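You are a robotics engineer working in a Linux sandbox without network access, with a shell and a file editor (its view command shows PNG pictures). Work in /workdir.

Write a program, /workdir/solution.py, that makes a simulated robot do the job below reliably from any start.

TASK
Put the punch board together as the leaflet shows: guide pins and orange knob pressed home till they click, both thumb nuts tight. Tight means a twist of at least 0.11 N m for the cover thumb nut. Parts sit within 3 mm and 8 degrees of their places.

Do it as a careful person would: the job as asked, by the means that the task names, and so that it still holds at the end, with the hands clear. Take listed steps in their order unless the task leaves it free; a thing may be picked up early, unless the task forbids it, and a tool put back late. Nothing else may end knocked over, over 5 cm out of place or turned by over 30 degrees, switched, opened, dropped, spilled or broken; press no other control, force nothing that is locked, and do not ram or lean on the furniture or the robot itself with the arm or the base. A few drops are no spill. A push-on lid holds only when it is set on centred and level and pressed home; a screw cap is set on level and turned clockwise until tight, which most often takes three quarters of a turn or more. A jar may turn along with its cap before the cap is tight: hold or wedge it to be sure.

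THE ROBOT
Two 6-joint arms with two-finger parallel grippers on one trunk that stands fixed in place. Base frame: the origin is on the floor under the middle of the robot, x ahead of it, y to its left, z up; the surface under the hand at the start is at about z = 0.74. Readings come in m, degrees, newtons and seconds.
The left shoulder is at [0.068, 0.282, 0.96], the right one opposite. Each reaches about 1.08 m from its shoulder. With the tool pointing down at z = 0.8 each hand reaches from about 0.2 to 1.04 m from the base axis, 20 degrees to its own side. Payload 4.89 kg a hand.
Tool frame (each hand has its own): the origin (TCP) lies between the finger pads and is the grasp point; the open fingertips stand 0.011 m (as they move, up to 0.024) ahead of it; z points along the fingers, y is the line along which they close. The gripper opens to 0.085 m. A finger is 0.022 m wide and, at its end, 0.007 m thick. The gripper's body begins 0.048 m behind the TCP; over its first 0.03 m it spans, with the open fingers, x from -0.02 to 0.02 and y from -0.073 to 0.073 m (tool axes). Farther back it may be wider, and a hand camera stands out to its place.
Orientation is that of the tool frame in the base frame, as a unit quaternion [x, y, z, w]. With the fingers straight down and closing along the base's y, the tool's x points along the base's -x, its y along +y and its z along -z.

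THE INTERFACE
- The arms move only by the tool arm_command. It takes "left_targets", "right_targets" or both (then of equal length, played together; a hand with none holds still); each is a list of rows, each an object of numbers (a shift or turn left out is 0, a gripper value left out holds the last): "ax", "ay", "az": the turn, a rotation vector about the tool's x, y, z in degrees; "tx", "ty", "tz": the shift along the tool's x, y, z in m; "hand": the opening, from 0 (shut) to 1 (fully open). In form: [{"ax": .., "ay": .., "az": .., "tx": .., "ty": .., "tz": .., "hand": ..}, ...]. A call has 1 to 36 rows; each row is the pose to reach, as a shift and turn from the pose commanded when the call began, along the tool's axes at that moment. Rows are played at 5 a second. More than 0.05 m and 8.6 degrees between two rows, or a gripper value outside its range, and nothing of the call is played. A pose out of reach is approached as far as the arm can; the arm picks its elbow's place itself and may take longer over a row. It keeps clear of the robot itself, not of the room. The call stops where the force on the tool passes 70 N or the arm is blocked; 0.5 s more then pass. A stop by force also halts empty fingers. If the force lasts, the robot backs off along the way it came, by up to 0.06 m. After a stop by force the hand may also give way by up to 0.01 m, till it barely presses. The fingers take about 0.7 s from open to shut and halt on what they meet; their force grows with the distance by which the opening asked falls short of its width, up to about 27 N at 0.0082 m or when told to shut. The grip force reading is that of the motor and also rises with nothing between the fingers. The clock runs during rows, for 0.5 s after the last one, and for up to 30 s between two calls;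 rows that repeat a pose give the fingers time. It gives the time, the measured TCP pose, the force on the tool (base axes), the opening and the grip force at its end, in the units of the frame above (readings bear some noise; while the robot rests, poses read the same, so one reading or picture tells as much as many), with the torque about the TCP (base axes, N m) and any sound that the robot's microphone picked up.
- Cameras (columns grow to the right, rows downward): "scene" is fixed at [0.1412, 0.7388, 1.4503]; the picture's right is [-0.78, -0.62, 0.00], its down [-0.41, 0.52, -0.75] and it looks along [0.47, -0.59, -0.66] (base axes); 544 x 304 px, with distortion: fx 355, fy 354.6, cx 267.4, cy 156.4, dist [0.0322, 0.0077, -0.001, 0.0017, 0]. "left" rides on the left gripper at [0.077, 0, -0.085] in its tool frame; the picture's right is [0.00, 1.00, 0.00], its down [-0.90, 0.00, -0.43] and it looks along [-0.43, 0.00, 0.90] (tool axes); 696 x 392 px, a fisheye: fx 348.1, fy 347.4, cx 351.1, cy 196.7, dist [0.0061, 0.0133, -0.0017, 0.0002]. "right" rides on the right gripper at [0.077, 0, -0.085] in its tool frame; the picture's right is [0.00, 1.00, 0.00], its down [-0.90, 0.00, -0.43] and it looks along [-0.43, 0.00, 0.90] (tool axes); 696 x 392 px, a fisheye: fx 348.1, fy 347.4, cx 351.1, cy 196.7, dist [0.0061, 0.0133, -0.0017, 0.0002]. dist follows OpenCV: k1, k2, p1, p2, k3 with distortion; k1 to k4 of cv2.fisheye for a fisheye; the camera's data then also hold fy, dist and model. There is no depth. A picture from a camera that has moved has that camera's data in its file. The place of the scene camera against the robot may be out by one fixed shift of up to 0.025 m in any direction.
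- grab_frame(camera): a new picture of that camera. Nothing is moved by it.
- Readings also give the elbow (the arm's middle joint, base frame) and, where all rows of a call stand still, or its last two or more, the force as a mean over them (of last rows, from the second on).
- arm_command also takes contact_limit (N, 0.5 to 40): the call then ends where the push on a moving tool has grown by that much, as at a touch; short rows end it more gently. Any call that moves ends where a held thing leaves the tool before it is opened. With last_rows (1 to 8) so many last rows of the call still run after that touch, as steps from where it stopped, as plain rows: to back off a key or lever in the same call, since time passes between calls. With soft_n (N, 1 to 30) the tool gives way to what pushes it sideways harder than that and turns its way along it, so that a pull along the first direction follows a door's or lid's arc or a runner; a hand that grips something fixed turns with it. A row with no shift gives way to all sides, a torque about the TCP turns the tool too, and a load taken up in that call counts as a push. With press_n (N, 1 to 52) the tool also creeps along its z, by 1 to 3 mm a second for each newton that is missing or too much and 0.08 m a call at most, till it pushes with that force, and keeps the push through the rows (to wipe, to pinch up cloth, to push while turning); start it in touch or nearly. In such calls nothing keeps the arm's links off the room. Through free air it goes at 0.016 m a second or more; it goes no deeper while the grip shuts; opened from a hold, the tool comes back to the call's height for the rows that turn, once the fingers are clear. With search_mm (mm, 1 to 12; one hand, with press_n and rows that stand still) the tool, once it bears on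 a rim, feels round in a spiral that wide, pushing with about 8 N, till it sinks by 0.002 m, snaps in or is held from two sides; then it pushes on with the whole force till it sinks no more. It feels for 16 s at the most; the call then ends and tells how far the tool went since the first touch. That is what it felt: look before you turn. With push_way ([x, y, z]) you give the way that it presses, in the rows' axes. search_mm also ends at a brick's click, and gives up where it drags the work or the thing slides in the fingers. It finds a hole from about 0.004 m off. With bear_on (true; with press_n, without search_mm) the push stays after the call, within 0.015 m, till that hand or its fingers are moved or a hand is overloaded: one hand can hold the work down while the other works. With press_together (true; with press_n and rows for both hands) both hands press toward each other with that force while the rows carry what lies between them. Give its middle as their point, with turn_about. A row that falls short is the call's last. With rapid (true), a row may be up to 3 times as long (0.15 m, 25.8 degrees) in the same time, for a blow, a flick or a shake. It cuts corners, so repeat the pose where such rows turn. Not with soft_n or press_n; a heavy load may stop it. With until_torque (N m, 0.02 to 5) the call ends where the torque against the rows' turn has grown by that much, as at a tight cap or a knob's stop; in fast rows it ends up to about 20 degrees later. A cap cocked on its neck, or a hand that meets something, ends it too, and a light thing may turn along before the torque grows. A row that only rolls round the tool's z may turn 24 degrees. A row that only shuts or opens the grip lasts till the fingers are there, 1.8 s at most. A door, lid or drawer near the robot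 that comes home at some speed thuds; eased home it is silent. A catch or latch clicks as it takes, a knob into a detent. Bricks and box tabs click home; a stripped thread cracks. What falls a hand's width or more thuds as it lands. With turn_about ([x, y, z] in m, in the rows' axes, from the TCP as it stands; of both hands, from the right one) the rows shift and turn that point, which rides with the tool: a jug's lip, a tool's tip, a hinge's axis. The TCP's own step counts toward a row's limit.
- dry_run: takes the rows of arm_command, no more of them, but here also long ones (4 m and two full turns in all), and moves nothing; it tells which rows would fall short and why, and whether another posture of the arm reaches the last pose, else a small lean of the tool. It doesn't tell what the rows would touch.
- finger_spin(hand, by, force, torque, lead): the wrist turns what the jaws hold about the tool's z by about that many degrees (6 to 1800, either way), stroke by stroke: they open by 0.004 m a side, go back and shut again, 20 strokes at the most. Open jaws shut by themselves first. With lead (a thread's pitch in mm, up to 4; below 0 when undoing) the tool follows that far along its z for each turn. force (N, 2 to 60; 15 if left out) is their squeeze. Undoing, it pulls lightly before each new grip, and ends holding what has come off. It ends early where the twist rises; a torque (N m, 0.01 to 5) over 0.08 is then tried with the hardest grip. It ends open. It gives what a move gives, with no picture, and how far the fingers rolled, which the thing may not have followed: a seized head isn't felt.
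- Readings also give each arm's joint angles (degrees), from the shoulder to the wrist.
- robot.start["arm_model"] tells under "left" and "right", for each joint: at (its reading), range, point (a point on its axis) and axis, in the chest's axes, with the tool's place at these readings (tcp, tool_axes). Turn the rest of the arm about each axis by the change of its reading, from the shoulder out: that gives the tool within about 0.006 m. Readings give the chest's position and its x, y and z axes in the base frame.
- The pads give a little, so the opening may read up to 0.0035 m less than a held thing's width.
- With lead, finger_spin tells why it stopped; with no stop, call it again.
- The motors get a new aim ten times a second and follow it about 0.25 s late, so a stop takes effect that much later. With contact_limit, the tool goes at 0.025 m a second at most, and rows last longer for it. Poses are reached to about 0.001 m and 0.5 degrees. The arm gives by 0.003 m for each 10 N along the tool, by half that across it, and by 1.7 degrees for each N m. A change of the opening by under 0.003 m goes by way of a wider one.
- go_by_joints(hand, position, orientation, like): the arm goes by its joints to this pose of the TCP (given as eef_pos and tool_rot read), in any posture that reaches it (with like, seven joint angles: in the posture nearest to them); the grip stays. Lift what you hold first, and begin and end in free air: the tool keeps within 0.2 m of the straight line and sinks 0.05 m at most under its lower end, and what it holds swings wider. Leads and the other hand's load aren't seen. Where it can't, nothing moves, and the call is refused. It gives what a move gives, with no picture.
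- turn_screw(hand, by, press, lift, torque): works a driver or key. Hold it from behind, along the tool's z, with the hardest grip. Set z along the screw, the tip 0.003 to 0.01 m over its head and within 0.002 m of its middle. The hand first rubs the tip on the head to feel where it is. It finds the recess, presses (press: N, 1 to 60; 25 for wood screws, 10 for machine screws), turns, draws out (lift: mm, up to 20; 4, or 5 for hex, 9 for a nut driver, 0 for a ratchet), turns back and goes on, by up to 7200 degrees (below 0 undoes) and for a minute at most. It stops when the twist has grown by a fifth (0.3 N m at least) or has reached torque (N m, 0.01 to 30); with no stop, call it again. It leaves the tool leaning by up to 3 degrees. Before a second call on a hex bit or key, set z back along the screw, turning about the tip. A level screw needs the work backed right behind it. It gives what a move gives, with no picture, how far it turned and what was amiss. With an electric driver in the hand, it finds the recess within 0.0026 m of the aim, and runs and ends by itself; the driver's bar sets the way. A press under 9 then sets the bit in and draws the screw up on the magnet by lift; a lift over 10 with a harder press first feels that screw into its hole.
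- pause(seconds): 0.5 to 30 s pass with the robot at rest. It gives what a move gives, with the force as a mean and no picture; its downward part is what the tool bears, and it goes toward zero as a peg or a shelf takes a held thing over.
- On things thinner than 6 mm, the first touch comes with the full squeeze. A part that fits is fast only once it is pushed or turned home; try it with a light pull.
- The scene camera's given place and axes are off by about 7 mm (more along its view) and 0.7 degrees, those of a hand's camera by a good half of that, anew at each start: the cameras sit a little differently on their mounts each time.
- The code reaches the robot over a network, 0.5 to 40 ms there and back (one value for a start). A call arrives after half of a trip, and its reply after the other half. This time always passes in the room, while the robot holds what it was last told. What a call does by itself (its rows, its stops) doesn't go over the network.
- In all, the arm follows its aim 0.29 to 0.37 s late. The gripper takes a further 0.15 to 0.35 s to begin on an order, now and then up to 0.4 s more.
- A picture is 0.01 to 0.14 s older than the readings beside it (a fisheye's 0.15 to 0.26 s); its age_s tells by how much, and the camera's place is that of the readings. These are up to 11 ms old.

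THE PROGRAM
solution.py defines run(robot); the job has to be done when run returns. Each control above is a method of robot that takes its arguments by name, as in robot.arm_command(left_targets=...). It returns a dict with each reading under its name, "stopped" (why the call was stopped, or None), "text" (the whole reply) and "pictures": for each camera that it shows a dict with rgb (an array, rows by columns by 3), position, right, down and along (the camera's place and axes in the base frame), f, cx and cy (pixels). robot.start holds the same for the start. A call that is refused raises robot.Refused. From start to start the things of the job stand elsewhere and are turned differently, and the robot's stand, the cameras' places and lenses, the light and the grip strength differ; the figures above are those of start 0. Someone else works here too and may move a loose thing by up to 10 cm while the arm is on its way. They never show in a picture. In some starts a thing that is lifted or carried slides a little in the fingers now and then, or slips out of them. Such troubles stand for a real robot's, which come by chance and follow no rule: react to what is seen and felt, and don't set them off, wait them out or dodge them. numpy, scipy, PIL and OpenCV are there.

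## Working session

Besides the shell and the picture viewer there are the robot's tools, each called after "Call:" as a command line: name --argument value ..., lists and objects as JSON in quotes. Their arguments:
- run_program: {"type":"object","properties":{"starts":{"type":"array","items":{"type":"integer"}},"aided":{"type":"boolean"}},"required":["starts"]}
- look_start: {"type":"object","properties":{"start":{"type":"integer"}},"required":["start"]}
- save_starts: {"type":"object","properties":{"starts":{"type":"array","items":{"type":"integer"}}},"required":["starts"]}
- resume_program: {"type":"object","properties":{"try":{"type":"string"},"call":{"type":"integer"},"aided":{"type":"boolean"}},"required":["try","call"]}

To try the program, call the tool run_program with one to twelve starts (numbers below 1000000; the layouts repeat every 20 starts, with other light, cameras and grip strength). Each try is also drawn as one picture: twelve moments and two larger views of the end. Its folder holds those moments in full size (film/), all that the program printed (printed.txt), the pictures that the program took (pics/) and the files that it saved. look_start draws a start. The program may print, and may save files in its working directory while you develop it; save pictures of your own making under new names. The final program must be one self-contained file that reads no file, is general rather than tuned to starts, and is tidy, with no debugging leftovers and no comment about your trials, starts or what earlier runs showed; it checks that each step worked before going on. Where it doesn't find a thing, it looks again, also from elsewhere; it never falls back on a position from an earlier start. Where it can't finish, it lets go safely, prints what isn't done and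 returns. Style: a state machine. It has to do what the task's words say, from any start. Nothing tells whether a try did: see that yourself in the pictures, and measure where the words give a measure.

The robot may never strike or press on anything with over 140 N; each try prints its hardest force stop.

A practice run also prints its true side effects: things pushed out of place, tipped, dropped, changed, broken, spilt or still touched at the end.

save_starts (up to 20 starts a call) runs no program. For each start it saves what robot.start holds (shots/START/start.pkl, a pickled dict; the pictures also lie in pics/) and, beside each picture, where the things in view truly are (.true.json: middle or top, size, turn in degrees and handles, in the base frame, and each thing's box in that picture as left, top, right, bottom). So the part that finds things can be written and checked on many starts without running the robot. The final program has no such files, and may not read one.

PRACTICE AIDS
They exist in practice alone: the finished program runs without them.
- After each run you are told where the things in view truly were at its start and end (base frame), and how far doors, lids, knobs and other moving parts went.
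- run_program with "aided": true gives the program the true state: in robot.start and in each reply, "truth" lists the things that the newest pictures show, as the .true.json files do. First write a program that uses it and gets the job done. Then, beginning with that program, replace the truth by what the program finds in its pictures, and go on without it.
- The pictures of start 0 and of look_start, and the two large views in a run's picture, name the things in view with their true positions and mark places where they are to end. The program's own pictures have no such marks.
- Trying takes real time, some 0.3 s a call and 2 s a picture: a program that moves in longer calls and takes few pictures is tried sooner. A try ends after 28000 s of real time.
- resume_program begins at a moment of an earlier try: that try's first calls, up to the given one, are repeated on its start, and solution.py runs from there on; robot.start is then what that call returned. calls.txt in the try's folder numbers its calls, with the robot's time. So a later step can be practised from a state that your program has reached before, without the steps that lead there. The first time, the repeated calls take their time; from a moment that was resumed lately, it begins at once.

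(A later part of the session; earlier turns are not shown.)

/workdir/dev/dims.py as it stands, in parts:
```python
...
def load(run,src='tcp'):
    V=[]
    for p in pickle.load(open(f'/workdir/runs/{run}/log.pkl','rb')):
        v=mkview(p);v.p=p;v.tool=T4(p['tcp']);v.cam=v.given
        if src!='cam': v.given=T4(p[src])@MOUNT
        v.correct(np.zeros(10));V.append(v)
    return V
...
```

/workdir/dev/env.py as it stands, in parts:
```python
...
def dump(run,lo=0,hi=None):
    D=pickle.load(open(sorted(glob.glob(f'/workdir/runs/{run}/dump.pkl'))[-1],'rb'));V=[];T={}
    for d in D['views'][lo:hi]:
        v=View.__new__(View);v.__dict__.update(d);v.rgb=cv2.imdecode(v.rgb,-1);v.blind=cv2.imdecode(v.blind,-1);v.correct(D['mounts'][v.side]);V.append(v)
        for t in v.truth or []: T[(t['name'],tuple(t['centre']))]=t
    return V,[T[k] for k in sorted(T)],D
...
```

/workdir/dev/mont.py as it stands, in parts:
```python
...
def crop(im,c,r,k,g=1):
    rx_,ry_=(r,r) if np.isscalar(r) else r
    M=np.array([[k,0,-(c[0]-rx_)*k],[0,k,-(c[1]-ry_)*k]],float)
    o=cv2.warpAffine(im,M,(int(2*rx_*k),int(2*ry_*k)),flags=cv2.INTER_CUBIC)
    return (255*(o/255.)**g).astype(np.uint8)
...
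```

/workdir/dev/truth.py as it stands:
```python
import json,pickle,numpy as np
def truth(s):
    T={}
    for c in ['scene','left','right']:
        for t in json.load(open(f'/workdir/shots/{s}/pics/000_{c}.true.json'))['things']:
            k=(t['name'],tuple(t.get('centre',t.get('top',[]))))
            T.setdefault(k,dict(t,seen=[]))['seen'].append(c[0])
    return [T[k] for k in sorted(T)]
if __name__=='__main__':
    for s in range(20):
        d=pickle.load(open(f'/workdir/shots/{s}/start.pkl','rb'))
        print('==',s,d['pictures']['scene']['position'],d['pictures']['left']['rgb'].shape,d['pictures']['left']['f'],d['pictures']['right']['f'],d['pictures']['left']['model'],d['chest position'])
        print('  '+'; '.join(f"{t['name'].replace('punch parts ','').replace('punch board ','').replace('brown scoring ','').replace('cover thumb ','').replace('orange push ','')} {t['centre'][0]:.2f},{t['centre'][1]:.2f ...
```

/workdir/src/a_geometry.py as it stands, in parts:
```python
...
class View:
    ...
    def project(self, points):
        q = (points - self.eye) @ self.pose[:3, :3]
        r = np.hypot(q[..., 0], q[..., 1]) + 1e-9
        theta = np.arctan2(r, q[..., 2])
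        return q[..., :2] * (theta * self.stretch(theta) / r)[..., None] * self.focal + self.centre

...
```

View /workdir/tmp/a.png

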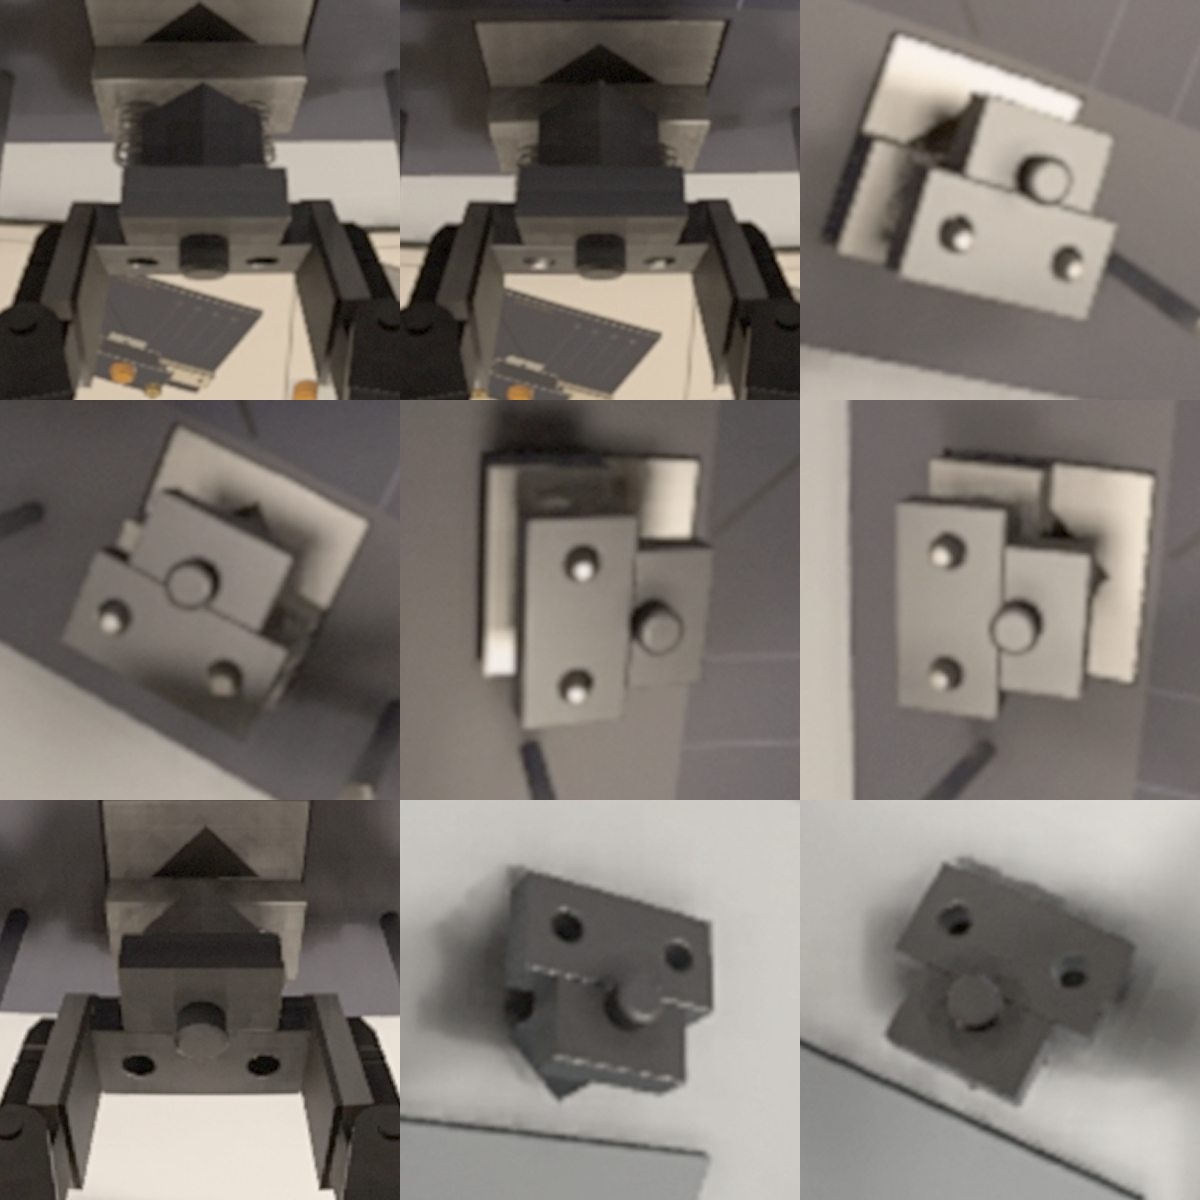

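```bash
cd /workdir && cat > dev/tr.py <<'EOF'
import sys,pickle
D=pickle.load(open(f'/workdir/runs/{sys.argv[1]}/dump.pkl','rb'));keys=sys.argv[2].split(',')
for n in map(int,sys.argv[3:]):
    v=D['views'][n];print(n,v['state'],'; '.join('%s %s y%d t%d z%d-%d'%(t['name'].split()[-1],[round(1000*c) for c in t['centre']],t['yaw'],t['tilt'],*[round(1000*z) for z in t['foot_top_z']]) for t in v['truth'] if any(k in t['name'] for k in keys)))
EOF
python3 dev/tr.py 013_start49 "board base,die,notch,guide,spring" 75 76 77 78 79 88 102; python3 dev/tr.py 013_start41 "board base,die,notch,guide,spring" 83 85 87 104; grep -E "^#(249|258|267) " runs/013_start41/replies.txt | cut -c1-600;  sed -n '/STATE locate notch/,/STATE put_aside/p' runs/013_start41/log.txt | grep "base (" | head -4
```

```text
75 carry base [740, -61, 772] y-86 t0 z740-804; block [785, -58, 752] y-86 t0 z745-760; spring [798, -72, 767] y46 t0 z760-774; spring [796, -45, 767] y-89 t0 z760-774; punch [788, -58, 834] y-86 t1 z815-852; pin [797, -71, 769] y-154 t4 z750-788; pin [795, -45, 769] y-153 t1 z750-788
76 insert base [740, -61, 772] y-86 t0 z740-804; block [785, -58, 752] y-86 t0 z745-760; spring [798, -72, 767] y46 t0 z760-774; spring [796, -45, 767] y-89 t0 z760-774; punch [788, -58, 787] y-86 t1 z768-805; pin [797, -71, 769] y-154 t4 z750-788; pin [795, -45, 769] y-153 t1 z750-788
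77 carry base [740, -61, 772] y-86 t0 z740-804; block [785, -58, 752] y-86 t0 z745-760; spring [798, -71, 767] y45 t0 z760-774; spring [796, -45, 767] y-89 t0 z760-774; punch [789, -57, 834] y-86 t1 z815-852; pin [798, -70, 769] y-152 t4 z750-788; pin [796, -44, 769] y-153 t4 z750-788
78 insert base [740, -61, 772] y-86 t0 z740-804; block [785, -58, 752] y-86 t0 z745-760; spring [798, -71, 767] y45 t0 z760-774; spring [796, -45, 767] y-89 t0 z760-774; punch [788, -58, 776] y-86 t1 z758-794; pin [797, -71, 769] y-152 t1 z750-788; pin [795, -45, 769] y-152 t2 z750-788
79 check base [741, -63, 772] y-86 t0 z740-804; block [785, -59, 752] y-86 t0 z745-760; spring [796, -70, 767] y46 t1 z760-774; spring [794, -44, 767] y-89 t0 z760-774; punch [786, -57, 772] y-86 t8 z752-793; pin [795, -70, 769] y-124 t7 z750-788; pin [794, -44, 769] y-125 t7 z750-788
88 insert base [741, -63, 772] y-86 t0 z740-804; block [785, -59, 752] y-86 t0 z745-760; spring [796, -70, 767] y46 t0 z760-774; spring [794, -44, 767] y-88 t0 z760-774; punch [790, -61, 788] y-86 t2 z769-806; pin [796, -70, 769] y-124 t5 z750-788; pin [794, -44, 769] y-125 t5 z750-788
102 insert base [741, -63, 772] y-86 t0 z740-804; block [785, -59, 752] y-86 t0 z745-760; spring [796, -71, 767] y41 t0 z760-774; spring [795, -44, 767] y-88 t0 z760-774; punch [790, -60, 787] y-86 t1 z769-805; pin [797, -71, 769] y-110 t2 z750-788; pin [796, -45, 769] y-123 t2 z750-788
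83 insert base [771, -28, 772] y-74 t0 z740-804; block [813, -16, 752] y-74 t0 z745-760; spring [820, 0, 767] y-172 t0 z760-774; punch [817, -16, 787] y-74 t0 z769-805; pin [820, -1, 769] y-165 t0 z750-788
85 insert base [771, -28, 772] y-74 t0 z740-804; block [813, -16, 752] y-74 t0 z745-760; spring [820, -1, 767] y-173 t0 z760-774; punch [816, -15, 787] y-74 t0 z769-805; pin [819, -1, 769] y-163 t3 z750-788
87 insert base [771, -28, 772] y-74 t0 z740-804; block [813, -16, 752] y-74 t0 z745-760; spring [820, -2, 767] y-176 t0 z760-774; punch [816, -15, 787] y-74 t0 z769-805; pin [820, -2, 769] y-160 t3 z750-788
104 carry base [771, -28, 772] y-74 t0 z740-804; block [814, -16, 752] y-74 t0 z745-760; spring [822, 0, 767] y178 t0 z760-774; spring [829, -25, 767] y-47 t0 z760-774; punch [816, -16, 834] y-74 t1 z816-853; pin [828, -25, 769] y-141 t4 z750-788; pin [821, 0, 769] y-148 t4 z750-788
#249 t: 503.4 | left_eef_pos: [0.8171, -0.0152, 0.7951] | left_tool_rot: [-0.141, 0.984, 0.017, 0.112] | left_force: [0.0, 0.3, 0.5] | left_mean force: [-0.05, 0.31, 4.5] | left_moment: [0.02, -0.06, 0.0] | left_width: 0.044 | left_grip_force: 27.7 | the left tool went since the first touch: [-0.0035, -0.0004, -0.0137] | stopped in row 11 (left hand): it sank and bears again, or is held from two sides; the commanded pose is now the measured one
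#258 t: 525.0 | left_eef_pos: [0.8185, -0.0168, 0.7949] | left_tool_rot: [-0.141, 0.984, 0.018, 0.11] | left_force: [0.1, 0.5, 0.8] | left_mean force: [-0.27, 0.34, 4.19] | left_moment: [-0.02, -0.03, -0.01] | left_width: 0.044 | left_grip_force: 27.3 | the left tool went since the first touch: [-0.0009, -0.0027, -0.0139] | stopped in row 11 (left hand): it sank and bears again, or is held from two sides; the commanded pose is now the measured one
#267 t: 543.7 | left_eef_pos: [0.8199, -0.0159, 0.795] | left_tool_rot: [-0.138, 0.984, 0.015, 0.109] | left_force: [0.3, -0.6, 0.9] | left_mean force: [-0.47, 0.11, 3.31] | left_moment: [0.0, -0.01, 0.02] | left_width: 0.044 | left_grip_force: 27.7 | the left tool went since the first touch: [0.0, -0.0018, -0.0138] | stopped in row 11 (left hand): it sank and bears again, or is held from two sides; the commanded pose is now the measured one
[245 t489 v83] base (771.2 -28.6 740.0 | -74.0 0.0 0.0) 0.85
[254 t512 v85] base (770.8 -28.1 740.0 | -74.2 0.0 0.0) 0.85
[263 t534 v87] base (771.1 -28.4 740.0 | -74.2 0.0 0.0) 0.86
[292 t596 v94] base (771.0 -28.4 740.0 | -74.1 0.0 0.0) 0.87
```

```bash
cd /workdir && f(){ grep -v -E "rec |base \(|settled|stand" | sed -E 's/ t[0-9]+ / /; s/ put \(.*//' | cut -c1-${1:-170}; }; sed -n '/STATE insert left guide/,$p' runs/013_start43/log.txt | f | head -42; echo; sed -n '/STATE carry left spring/,$p' runs/013_start45/log.txt | f | head -6;  python3 dev/tr.py 013_start45 "spring" 63 64 65 66 67 68 69 70; grep "left the tool" runs/013_start4[156]/replies.txt | sed -E 's/\| (left|right)_(tool_rot|force|moment|grip_force)[^|]*//g' | cut -c1-260
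```

```text
[111 v46] STATE insert left guide pin
[113 v46] home 7.43 [0.7  0.26] [-0.4  0.3  0.5]
[113 v46] STATE snap left guide pin
[114 v46]    pressed 12 [828.4 136.1 800.3] [-1.13 -0.19 10.57] False
[115 v46] snap 7.43 [ 0.9  -0.14] [ 0.36 -0.18  1.6 ] False
[116 v46]    pressed 15 [829.4 136.5 799.7] [-1.54 -0.02 13.49] False
[118 v46] snap 8.03 [ 0.9  -0.64] [ 0.02 -0.2   0.08] False
[118 v46] STATE release left guide pin
[121 v46] STATE check left guide pin
[125 v48]    seat left guide pin (-13.0 54.8 9.5 | 0.1 -0.3 0.7) 0.43 0.42 0.80 False TRUE [838. 153. 753.] tilt 90 z [0.749, 0.757]
[129 v50]    seat left guide pin (-12.6 54.7 15.5 | 0.1 -1.5 -0.3) 0.38 5.70 1.53 False TRUE [838. 153. 753.] tilt 90 z [0.749, 0.757]
[129 v50] STATE locate left guide pin
[133 v52] STATE search left guide pin
[143 v57] found left guide pin (985.5 8.1 740.9 | -9.3 -37.9 86.1) 0.60
[143 v57] STATE locate left guide pin
[148 v59] located (974.3 4.0 753.5 | -9.1 -23.7 83.2) [970.52 -14.2  755.5 ] TRUE [838. 153. 753.] tilt 90 z [0.749, 0.757]
[148 v59] STATE pick left guide pin
[148 v59] STATE locate left guide pin
[152 v61] located (972.5 4.5 752.7 | -10.1 -16.8 87.7) [968.99 -13.9  753.42] TRUE [838. 153. 753.] tilt 90 z [0.749, 0.757]
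[152 v61] STATE pick left guide pin
[152 v61] STATE locate left guide pin
[156 v63] STATE search left guide pin
[166 v68] found left guide pin (820.9 159.0 754.2 | 60.6 -4.0 96.3) 0.72
[166 v68] STATE locate left guide pin
[171 v70] located (822.8 163.2 753.0 | 56.5 -0.0 90.0) [838.44 152.89 753.  ] TRUE [838. 153. 753.] tilt 90 z [0.749, 0.757]
[171 v70] STATE pick left guide pin
[171 v70] STATE locate left guide pin
[175 v72] located (823.4 162.0 745.0 | 54.0 10.8 74.3) [838.53 152.13 749.98] TRUE [838. 153. 753.] tilt 90 z [0.749, 0.757]
[175 v72] STATE pick left guide pin
[175 v72] STATE locate left guide pin
[179 v74] located (823.7 162.2 744.6 | 53.4 10.6 74.3) [838.76 152.19 749.62] TRUE [838. 153. 753.] tilt 90 z [0.749, 0.757]
[179 v74] STATE pick left guide pin
[179 v74] STATE locate left guide pin
[183 v76] located (822.8 163.3 753.0 | 56.1 0.0 90.0) [838.38 152.86 753.  ] TRUE [838. 153. 753.] tilt 90 z [0.749, 0.757]
[183 v76] STATE pick left guide pin
[183 v76] STATE locate left guide pin
[187 v78] located (824.3 161.2 748.3 | 55.4 10.0 89.1) [839.79 150.55 748.64] TRUE [838. 153. 753.] tilt 90 z [0.749, 0.757]
[187 v78] STATE pick left guide pin
[187 v78] STATE locate left guide pin
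[191 v80] STATE search left guide pin
[201 v85] found left guide pin (702.2 220.2 750.1 | 0.0 -0.8 -0.1) 0.74
[201 v85] STATE locate left guide pin

[186 v65] STATE carry left spring
[187 v65] STATE recover left spring
[190 v65] STATE search left spring
[200 v70] found left spring None 0.48
[200 v70] STATE locate left spring
[200 v70] STATE survey left spring
63 pick spring [551, 260, 747] y126 t0 z740-754; spring [865, 346, 747] y47 t0 z740-754
64 pick spring [550, 259, 747] y126 t0 z740-754; spring [865, 346, 747] y47 t0 z740-754
65 search spring [735, 322, 7] y-91 t0 z0-14; spring [865, 346, 747] y47 t0 z740-754
66 search spring [735, 322, 7] y-91 t0 z0-14; spring [865, 346, 747] y47 t0 z740-754
67 search spring [735, 322, 7] y-91 t0 z0-14; spring [865, 346, 747] y47 t0 z740-754
68 search spring [735, 322, 7] y-91 t0 z0-14; spring [865, 346, 747] y47 t0 z740-754
69 search spring [735, 322, 7] y-91 t0 z0-14; spring [865, 346, 747] y47 t0 z740-754
70 survey spring [735, 322, 7] y-91 t0 z0-14; spring [865, 346, 747] y47 t0 z740-754
runs/013_start41/replies.txt:#110 t: 231.3 | left_eef_pos: [0.8181, 0.0072, 0.8765] | left_width: 0.0001 | stopped in row 18 (left hand): the held thing left the tool; the commanded pose is now the measured one
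runs/013_start41/replies.txt:#501 t: 1372.1 | right_eef_pos: [0.7001, -0.2919, 0.9098] | right_width: 0.0 | heard: thud | stopped in row 11 (right hand): the held thing left the tool; the commanded pose is now the measured one
runs/013_start45/replies.txt:#187 t: 393.8 | left_eef_pos: [0.6773, 0.128, 0.9017] | left_width: 0.0 | heard: thud, thud | stopped in row 19 (left hand): the held thing left the tool; the commanded pose is now the measured one
runs/013_start46/replies.txt:#252 t: 504.6 | left_eef_pos: [0.8804, 0.0155, 0.8354] | left_width: 0.0 | stopped in row 5 (left hand): the held thing left the tool; the commanded pose is now the measured one
```

```bash
cd /workdir && cat > dev/slides.py <<'EOF'
import sys,glob,pickle,numpy as np
np.set_printoptions(suppress=True,precision=1)
K={'die':'die b','spring':'spring','notch':'notch','inch':'inch f','centim':'centim','head':'head','thumb':'thumb','knob':'knob','pin':'guide','stylus':'stylus'}
N=['die','pin','pin','spring','spring','notch','inch','centim','head','thumb','thumb','knob','stylus']
tot=0
for d in sorted(glob.glob(f'/workdir/runs/{sys.argv[1]}*/dump.pkl')):
    D=pickle.load(open(d,'rb'));S=D['snaps'];V=D['views']
    for a,b in zip(S,S[1:]):
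        if a['state']=='pick' and b['state'] in('carry','lay_down') and b['v']<len(V) and V[b['v']]['state']==b['state']:
            o=[];tot+=1
            for v in V[b['v']-1],V[b['v']]:
                T=[t for t in v['truth'] if K[N[a['part']]] in t['name']];R=v['tool']
                t=min(T,key=lambda t:np.linalg.norm(np.array(t['centre'])*1000-R[:3,3]));o.append(((np.array(t['centre'])*1000-R[:3,3])@R[:3,:3],t['tilt'],np.degrees(np.arccos(-R[2,2])),v['width']))
            if np.linalg.norm(o[1][0]-o[0][0])>1.3 or 1<o[1][1]<178: print(d.split('/')[-2],N[a['part']],b['v'],o[1][0]-o[0][0],'tilt',o[0][1],o[1][1],'lean %.0f %.0f'%(o[0][2],o[1][2]),'w %.1f %.1f'%(o[0][3],o[1][3]))
    last={}
    for v in V:
        for t in v['truth'] or []:
            if not any(k in t['name'] for k in('spring','guide','thumb')):
                c=np.array(t['centre'])*1000
                if t['name'] in last and np.linalg.norm(c-last[t['name']])>12 and c[2]<775 and abs(c[2]-last[t['name']][2])<8 and v['state'] in('pick','locate','survey','tune_cameras') or t['name'] in last and 'board' in t['name'] and np.linalg.norm(c-last[t['name']])>6: print('   MOVED',d.split('/')[-2],t['name'],v['n'],v['state'],last[t['name']],c)
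                last[t['name']]=c
print(tot)
EOF
python3 dev/slides.py 013; sed -n '/STATE locate die/,/STATE carry/p' runs/013_start46/log.txt | grep -v -E "rec |base \(|settled|stand" | cut -c1-150 | head -12
```

```text
013_start41 notch 82 [-0.9  0.5  0.9] tilt 36 2 lean 22 15 w 44.0 44.0
013_start41 knob 155 [-0.1 -0.4  3.6] tilt 0 3 lean 4 1 w 29.5 29.1
013_start45 spring 92 [ 0.3 -0.2 -1.2] tilt 1 34 lean 13 22 w 11.3 11.3
013_start46 spring 69 [-0.5 -0.9  0.2] tilt 0 18 lean 14 4 w 12.1 12.1
   MOVED 013_start46 die block 36 pick [618. 400. 747.] [633. 349. 748.]
013_start48 pin 62 [ 0.5 -0.3  0.1] tilt 69 49 lean 7 15 w 6.0 6.0
013_start48 pin 77 [-0.5 -0.6  0. ] tilt 86 110 lean 9 15 w 5.8 5.8
013_start48 spring 89 [-0.4 -0.4  0.6] tilt 91 91 lean 15 15 w 11.3 11.3
013_start48 spring 107 [-0.9 -0.5 -0.3] tilt 91 92 lean 24 30 w 13.8 13.8
013_start48 spring 124 [ 0.2  0.6 -0.4] tilt 91 91 lean 1 30 w 13.9 13.9
013_start49 notch 87 [ 0.1 -0.2 -0.6] tilt 7 2 lean 8 0 w 38.8 38.8
013_start51 spring 59 [-0.2  0.  -0.4] tilt 3 9 lean 5 9 w 12.6 12.6
013_start51 knob 116 [-0.2 -0.7 -0.4] tilt 0 3 lean 4 1 w 30.3 30.3
   MOVED 013_start51 punch board leaflet 99 locate [945.  33. 873.] [947.  68. 873.]
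62
[71 t122 v34] STATE locate die block
[75 t160 v36] located (617.6 400.3 740.0 | -128.8 -0.0 -0.0) [617.64 400.32 747.4 ] TRUE [618. 400. 747.] tilt 0 z [0.74, 0.755]
[75 t160 v36] STATE pick die block
[75 t160 v36] plan True 1.09 left hold (0.0 11.0 30.7 | -0.0 0.0 180.0) pick (626.2 393.4 770.7 | -128.8 -0.0 180.0) put (720.3 48.1 775.3 | 109.1 0.0
[78 t166 v37] hover (617.9 400.4 740.0 | -128.5 -0.4 -0.2) 0.15 (np.float64(0.2316996455963602), np.float64(0.5473106057401916))
[80 t169 v37] STATE locate die block
[84 t174 v39] STATE search die block
[94 t187 v44] found die block (633.2 349.3 739.5 | -128.8 0.1 -0.5) 0.83
[94 t187 v44] STATE locate die block
[98 t195 v46] located (632.8 349.2 740.0 | -128.7 0.0 -0.0) [632.82 349.24 747.4 ] TRUE [633. 349. 748.] tilt 0 z [0.74, 0.755]
[98 t195 v46] STATE pick die block
[98 t195 v46] plan True 1.13 left hold (0.0 11.0 30.7 | -0.0 0.0 180.0) pick (641.4 342.4 770.7 | -128.7 0.0 180.0) put (720.3 48.1 775.3 | 109.1 0.0 /workdir/dev/slides.py:13: RuntimeWarning: invalid value encountered in arccos
  t=min(T,key=lambda t:np.linalg.norm(np.array(t['centre'])*1000-R[:3,3]));o.append(((np.array(t['centre'])*1000-R[:3,3])@R[:3,:3],t['tilt'],np.degrees(np.arccos(-R[2,2])),v['width']))
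```

```bash
cd /workdir && f(){ grep -v -E "rec |base \(|settled|stand|STATE (locate|pick)" | sed -E 's/ t[0-9]+ / /; s/ put \(.*//' | cut -c1-${1:-150}; }; sed -n '/STATE locate left spring/,$p' runs/013_start48/log.txt | f | head -24; echo; sed -n '/STATE recover notch/,$p' runs/013_start46/log.txt | grep -E "notch" | cut -c1-140 | head -12; python3 dev/tr.py 013_start46 notch 87 93
```

```text
[268 v87] located (787.7 203.0 745.8 | -11.1 0.0 90.0) [786.39 196.22 745.8 ] TRUE [786. 196. 746.] tilt 90 z [0.738, 0.754]
[268 v87] plan False 2.92 left hold (22.5 -0.0 10.8 | -0.0 75.0 180.0) pick (785.6 192.4 768.3 | 78.9 -15.0 -180.0)
[271 v88] hover (787.8 202.9 745.7 | -10.7 -0.0 89.8) 0.57 (np.float64(0.1516931977331775), np.float64(0.47848280061480414))
[272 v88] down (-1.1 0.1 0.9 | -0.2 0.0 -0.2) [ 0.7  0.1 -0.3]
[273 v88] gripped 11.30 [-0.1  -0.24 -0.03]
[274 v89] inhand [-0.76  0.02  1.35] [-0.01 -5.3   0.  ] 0.62
[276 v89] STATE lay_down left spring
[278 v90] slide True [-4.64 -0.01  8.75] [  0.02 -12.6   -0.02] 0.71 w 11.30 expect [ 639.76 -144.77  801.5 ] TRUE [ 640. -145.  801.] tilt 91 z [0.79
[279 v90]    aim lost [ 6.31  0.52 -5.35  0.12 -3.25 -0.13]
[280 v90]    aim lost [ 9.68  1.   -8.44  0.5  -2.51  0.14]
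[280 v90] laid [-3.54  3.2   7.96] [-0.2  0.2 -0.1]
[288 v92] STATE search left spring
[298 v97] found left spring (616.5 -122.3 742.0 | -26.6 12.1 91.5) 0.59
[302 v99] located (617.2 -122.5 738.9 | -28.9 11.7 81.8) [ 614.09 -128.53  739.82] TRUE [ 614. -128.  746.] tilt 90 z [0.738, 0.754]
[306 v101] located (617.7 -122.1 738.4 | -27.7 16.5 99.0) [ 614.26 -128.02  737.34] TRUE [ 614. -128.  746.] tilt 90 z [0.738, 0.754]
[310 v103] located (617.0 -124.0 742.9 | -17.3 23.0 118.0) [ 613.93 -129.47  739.88] TRUE [ 614. -128.  746.] tilt 90 z [0.738, 0.754]
[314 v105] located (616.9 -124.5 747.4 | -10.6 22.5 130.0) [ 614.27 -129.38  743.26] TRUE [ 614. -128.  746.] tilt 90 z [0.738, 0.754]
[314 v105] plan True 4.64 right hold (16.6 -0.0 26.6 | -0.0 30.0 180.0) pick (617.1 -124.1 768.3 | -118.4 -23.6 -180.0)
[317 v106] hover (617.2 -124.7 747.3 | -9.3 22.3 129.9) 0.47 (np.float64(0.34239697143959513), np.float64(1.270439724771092))
[318 v106] down (0.4 -0.7 0.5 | -0.4 0.0 -0.2) [-0.9 -0.1 -0.1]
[319 v106] gripped 13.80 [-0.02  0.2  -0.2 ]
[320 v107] inhand [-0.71 -0.28 -0.41] [0.1  0.39 0.07] 0.37
[322 v107] STATE carry left spring
[325 v108] slide True [3.48 0.11 2.36] [-0.05 13.34 -0.02] 0.50 w 13.80 expect [787.18 -47.69 822.13] TRUE [786. -48. 825.] tilt 92 z [0.818, 0.832]

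[252 t505 v87] STATE recover notch punch
[255 t510 v87] STATE search notch punch
[265 t521 v92]    rec notch punch (1002.3 -66.3 729.4 | -94.2 -0.6 -36.2) 0.37 [ 0.05  0.05 -0.56] []
[265 t521 v92]    rec notch punch (1009.3 -12.1 726.5 | -96.2 -2.1 -36.3) 0.34 [ 0.05  0.05 -0.57] []
[265 t521 v92]    rec notch punch (796.9 102.4 777.7 | -115.8 1.4 92.1) 0.49 [ 0.03 -0.1  -1.11] []
[265 t521 v92]    rec notch punch (790.0 86.6 790.5 | -116.1 4.1 91.7) 0.50 [ 0.03 -0.11 -1.28] []
[265 t521 v92]    rec notch punch (804.8 118.6 778.2 | -115.6 -5.5 92.1) 0.41 [ 0.03 -0.08 -0.98] []
[265 t521 v92]    rec notch punch (1037.5 166.7 773.7 | -86.1 6.5 -179.7) 0.43 [0.05 0.09 0.16] []
[265 t521 v92] found notch punch (790.0 86.6 790.5 | -116.1 4.1 91.7) 0.50
[265 t521 v92] STATE locate notch punch
[269 t533 v94]    rec notch punch (790.9 87.3 789.2 | -116.1 2.4 94.8) 0.14 [ 0.03 -0.08 -0.9 ] []
[269 t533 v94] STATE search notch punch
87 search punch [910, 6, 755] y24 t35 z724-786
93 locate punch [910, 6, 755] y24 t35 z724-786
```

```bash
cd /workdir && python3 - <<'EOF'
exec(open('/workdir/dev/env.py').read())
ims=[]
for s,key,ns,near in (48,'spring',(85,86,87,88,89,97,98,105),None),(41,'spring',(64,65,66,67,68),None),(43,'guide',(68,69,70),(838,153,753)),(46,'notch',(87,88,89,90),None):
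    V,T,D=dump(f'013_start{s}',60,110);V={v.n:v for v in V}
    for n in ns:
        v=V[n];c=min([np.array(t['centre'])*1000 for t in v.truth if key in t['name']],key=lambda c:np.linalg.norm(v.project(c)-(350,170)) if near is None else np.linalg.norm(c-near));r=dict(spring=14,guide=40,notch=40)[key]*348/np.linalg.norm(c-v.eye)
        ims.append(cv2.resize(crop(v.rgb,v.project(c),r,120/r,.6),(240,240)))
cv2.imwrite('tmp/a.png',np.vstack([np.hstack(ims[i:i+5]) for i in (0,5,10,15)])[...,::-1])
EOF
```

```text
(no output)
```

View /workdir/tmp/a.png

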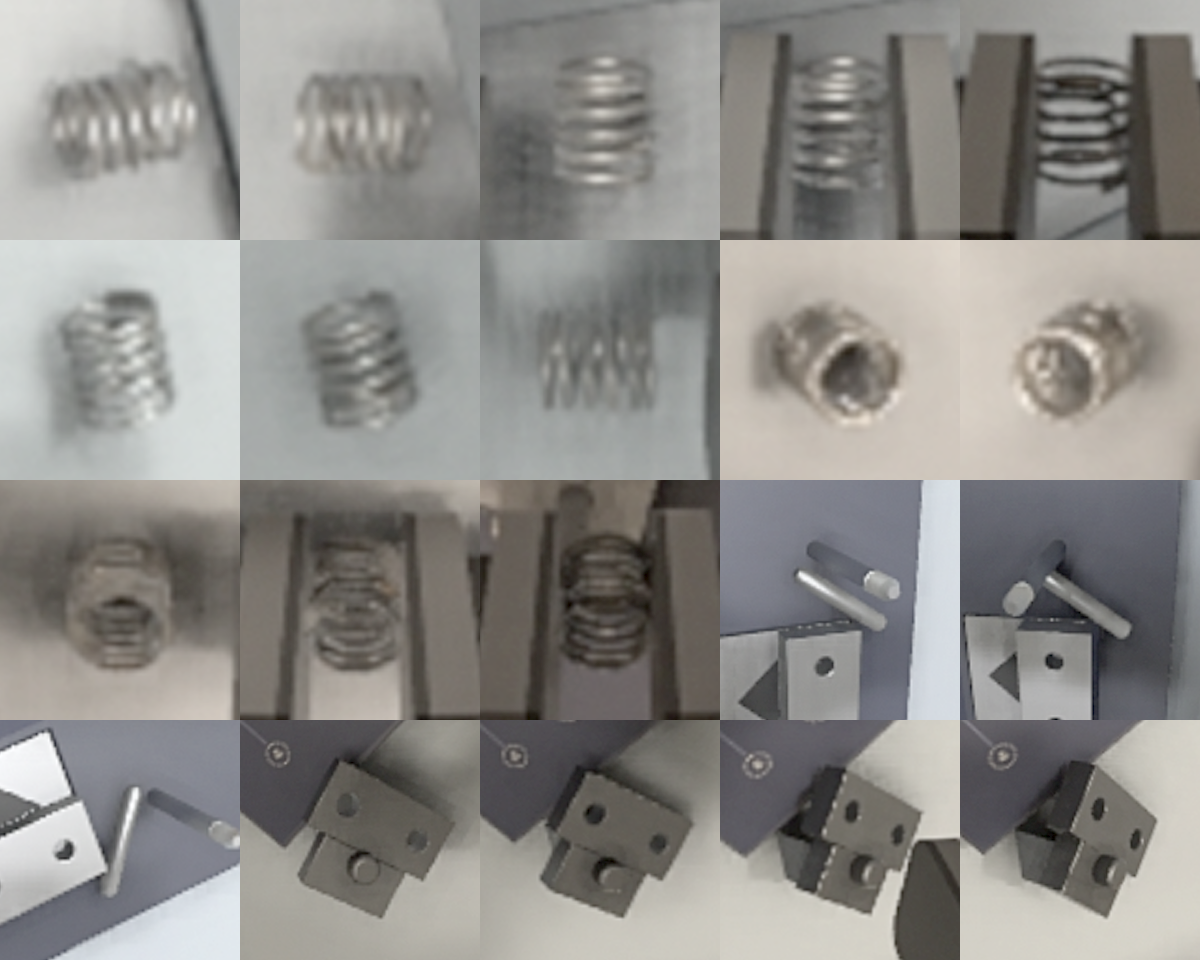

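```bash
cd /workdir && f(){ grep -v -E "rec |base \(|settled|stand|STATE (locate|pick)|hover|inhand" | sed -E 's/ t[0-9]+ / /' | cut -c1-${1:-200}; }; tail -9 runs/013_start48/log.txt | f; tail -1 runs/013_start48/replies.txt | cut -c1-400; sed -n '/STATE locate left guide/,$p' runs/013_start53/log.txt | f | head -12;  sed -n '/STATE check right guide/,/STATE locate left spring/p' runs/013_start48/log.txt | f 190 | grep -E "located|plan|gripped|home|snap |laid|seat" | grep -v STATE; grep -c "aim lost" runs/013*/log.txt | tr '\n' ' '
```

```text
[473 v156] located (643.0 343.7 739.7 | 148.2 0.0 0.0) [643.02 343.73 746.6 ] TRUE [643. 344. 747.] tilt 0 z [0.74, 0.754]
[473 v156] plan True 1.29 left hold (0.0 -0.0 26.2 | -0.0 0.0 180.0) pick (643.0 343.7 765.9 | -173.2 -0.0 -180.0) put (787.9 -47.6 785.7 | 171.6 -0.0 180.0) 25.60 0
[477 v157] down (0.2 1.4 -1.0 | -0.2 0.1 -0.2) [-0.3  0.   0.1]
[478 v157] gripped 11.60 [ 0.07 -0.03 -0.05]
[483 v158] STATE carry left spring
[483 v158] real 1628.27 cpu 175.92
#483 t: 1040.7 | left_eef_pos: [0.6487, 0.3437, 0.8148] | left_tool_rot: [-0.06, 0.981, 0.056, -0.173] | left_force: [0.3, 0.0, -0.5] | left_moment: [0.04, -0.01, -0.02] | left_width: 0.0116 | left_grip_force: 30.5
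[100 v43] located (722.9 383.9 746.0 | -101.5 0.0 0.0) [722.87 383.91 764.75] TRUE [723. 384. 765.] tilt 0 z [0.746, 0.784]
[100 v43] plan True 0.66 left hold (0.7 -0.0 42.0 | -0.0 4.0 180.0) pick (722.2 383.8 788.0 | -174.3 4.0 -180.0) put (889.6 33.3 791.7 | 174.2 4.0 180.0) 20 0
[104 v44] down (0.3 -0.4 1.5 | -0.2 -0.1 0.2) [ 0.4 -0.3  0.2]
[105 v44] gripped 5.90 [0.04 0.16 0.02]
[108 v45] STATE carry left guide pin
[111 v46] slide True [-2.02 -0.04 -1.57] [ -0.03 -11.26  -0.  ] 0.65 w 5.90 expect [889.94  32.48 834.45] TRUE [890.  32. 835.] tilt 0 z [0.816, 0.854]
[111 v46] STATE put_aside left guide pin
[111 v46] STATE lay_down left guide pin
[113 v47] slide False [-0.07 -0.01 -0.23] [-0.   -0.54  0.  ] 0.49 w 5.90 expect [674.49  22.63 813.36] TRUE [673.  23. 812.] tilt 11 z [0.793, 0.832]
[115 v47] laid [-0.42  0.49  0.81] [0.3 0.9 0.3]
[122 v49] STATE search left guide pin
[132 v54] found left guide pin (667.7 26.4 739.1 | 74.3 0.1 81.7) 0.60
[159 v56]    seat right guide pin (13.0 55.0 9.2 | 0.1 -1.0 -1.2) 0.32 0.96 1.57 False TRUE [744. -52. 760.] tilt 65 z [0.749, 0.771]
[163 v58]    seat right guide pin (13.0 54.9 8.9 | 0.1 -1.6 -1.9) 0.33 1.20 2.47 False TRUE [744. -52. 760.] tilt 65 z [0.749, 0.771]
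[168 v60] located (748.0 -47.5 743.8 | 171.7 -16.7 -11.7) [752.73 -52.01 761.43] TRUE [744. -52. 760.] tilt 65 z [0.749, 0.771]
[168 v60] plan True 1.61 left hold (2.5 -0.0 43.3 | -0.0 15.0 180.0) pick (756.8 -56.8 785.3 | 150.5 -4.7 174.8) put (759.4 -47.0 793.0 | 172.6 15.0 180.0) 20 0
[174 v61] gripped 6.00 [-0.93 -0.78  2.25]
[183 v63] home -1.97 [ 0.73 -0.15] [-1.3  0.7  1.7]
[186 v63] snap -7.17 [ 0.73 -0.55] [-0.2  -0.06 -0.21] False
[189 v63] snap -6.97 [ 1.63 -0.05] [-0.24  0.   -0.38] False
[196 v65]    seat right guide pin (12.2 56.2 7.9 | 0.1 0.6 -0.1) 0.35 2.00 0.66 False TRUE [753. -46. 763.] tilt 90 z [0.759, 0.767]
[200 v67]    seat right guide pin (12.1 55.9 9.0 | 0.1 0.8 1.0) 0.35 1.06 1.29 False TRUE [753. -46. 763.] tilt 90 z [0.759, 0.767]
[205 v69] located (760.5 -44.2 740.5 | 173.2 -8.4 -7.9) [762.86 -47.12 758.88] TRUE [753. -46. 763.] tilt 90 z [0.759, 0.767]
[209 v71] located (746.4 -45.3 738.7 | 173.9 -40.4 -2.3) [758.35 -47.28 752.96] TRUE [753. -46. 763.] tilt 90 z [0.759, 0.767]
[213 v73] located (740.8 -44.0 745.2 | 174.8 -57.1 -3.0) [756.38 -46.45 755.39] TRUE [753. -46. 763.] tilt 90 z [0.759, 0.767]
[217 v75] located (736.5 -42.7 752.8 | 176.2 -65.7 -6.8) [753.24 -46.07 760.45] TRUE [753. -46. 763.] tilt 90 z [0.759, 0.767]
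[217 v75] plan False 3.30 left hold (24.9 -0.0 26.2 | -0.0 75.0 180.0) pick (749.9 -45.4 786.2 | 168.7 9.1 180.0) put (646.7 -157.3 767.9 | 150.0 -15.0 -180.0) 20 0
[224 v76] gripped 5.80 [-0.28  0.07  0.33]
[231 v78] laid [0.4  1.35 1.59] [-0.3  0.2  0.5]
[239 v80] located (625.4 -142.5 743.0 | 60.2 0.0 90.0) [ 641.68 -151.86  743.  ] TRUE [ 641. -151.  743.] tilt 90 z [0.739, 0.747]
[239 v80] plan True 8.62 right hold (22.2 -0.0 39.9 | -0.0 38.0 180.0) pick (660.0 -162.4 765.2 | 150.2 -52.0 180.0) put (751.7 -67.1 789.6 | -117.3 38.0 180.0) 20 0
[245 v81] gripped 5.70 [-0.26  0.12  0.01]
[253 v83] home 7.19 [-0.15 -0.03] [ 1.4 -0.6 -0.3]
[256 v83] snap 1.59 [-0.35  0.67] [ 0.63  0.02 -1.52] True
[263 v85]    seat right guide pin (12.8 56.0 9.4 | 0.1 -0.0 1.9) 0.82 0.52 1.93 True TRUE [762. -47. 769.] tilt 1 z [0.75, 0.788]
runs/013_start41/log.txt:0 runs/013_start43/log.txt:0 runs/013_start45/log.txt:2 runs/013_start46/log.txt:1 runs/013_start48/log.txt:3 runs/013_start49/log.txt:1 runs/013_start51/log.txt:0 runs/013_start53/log.txt:1 
```

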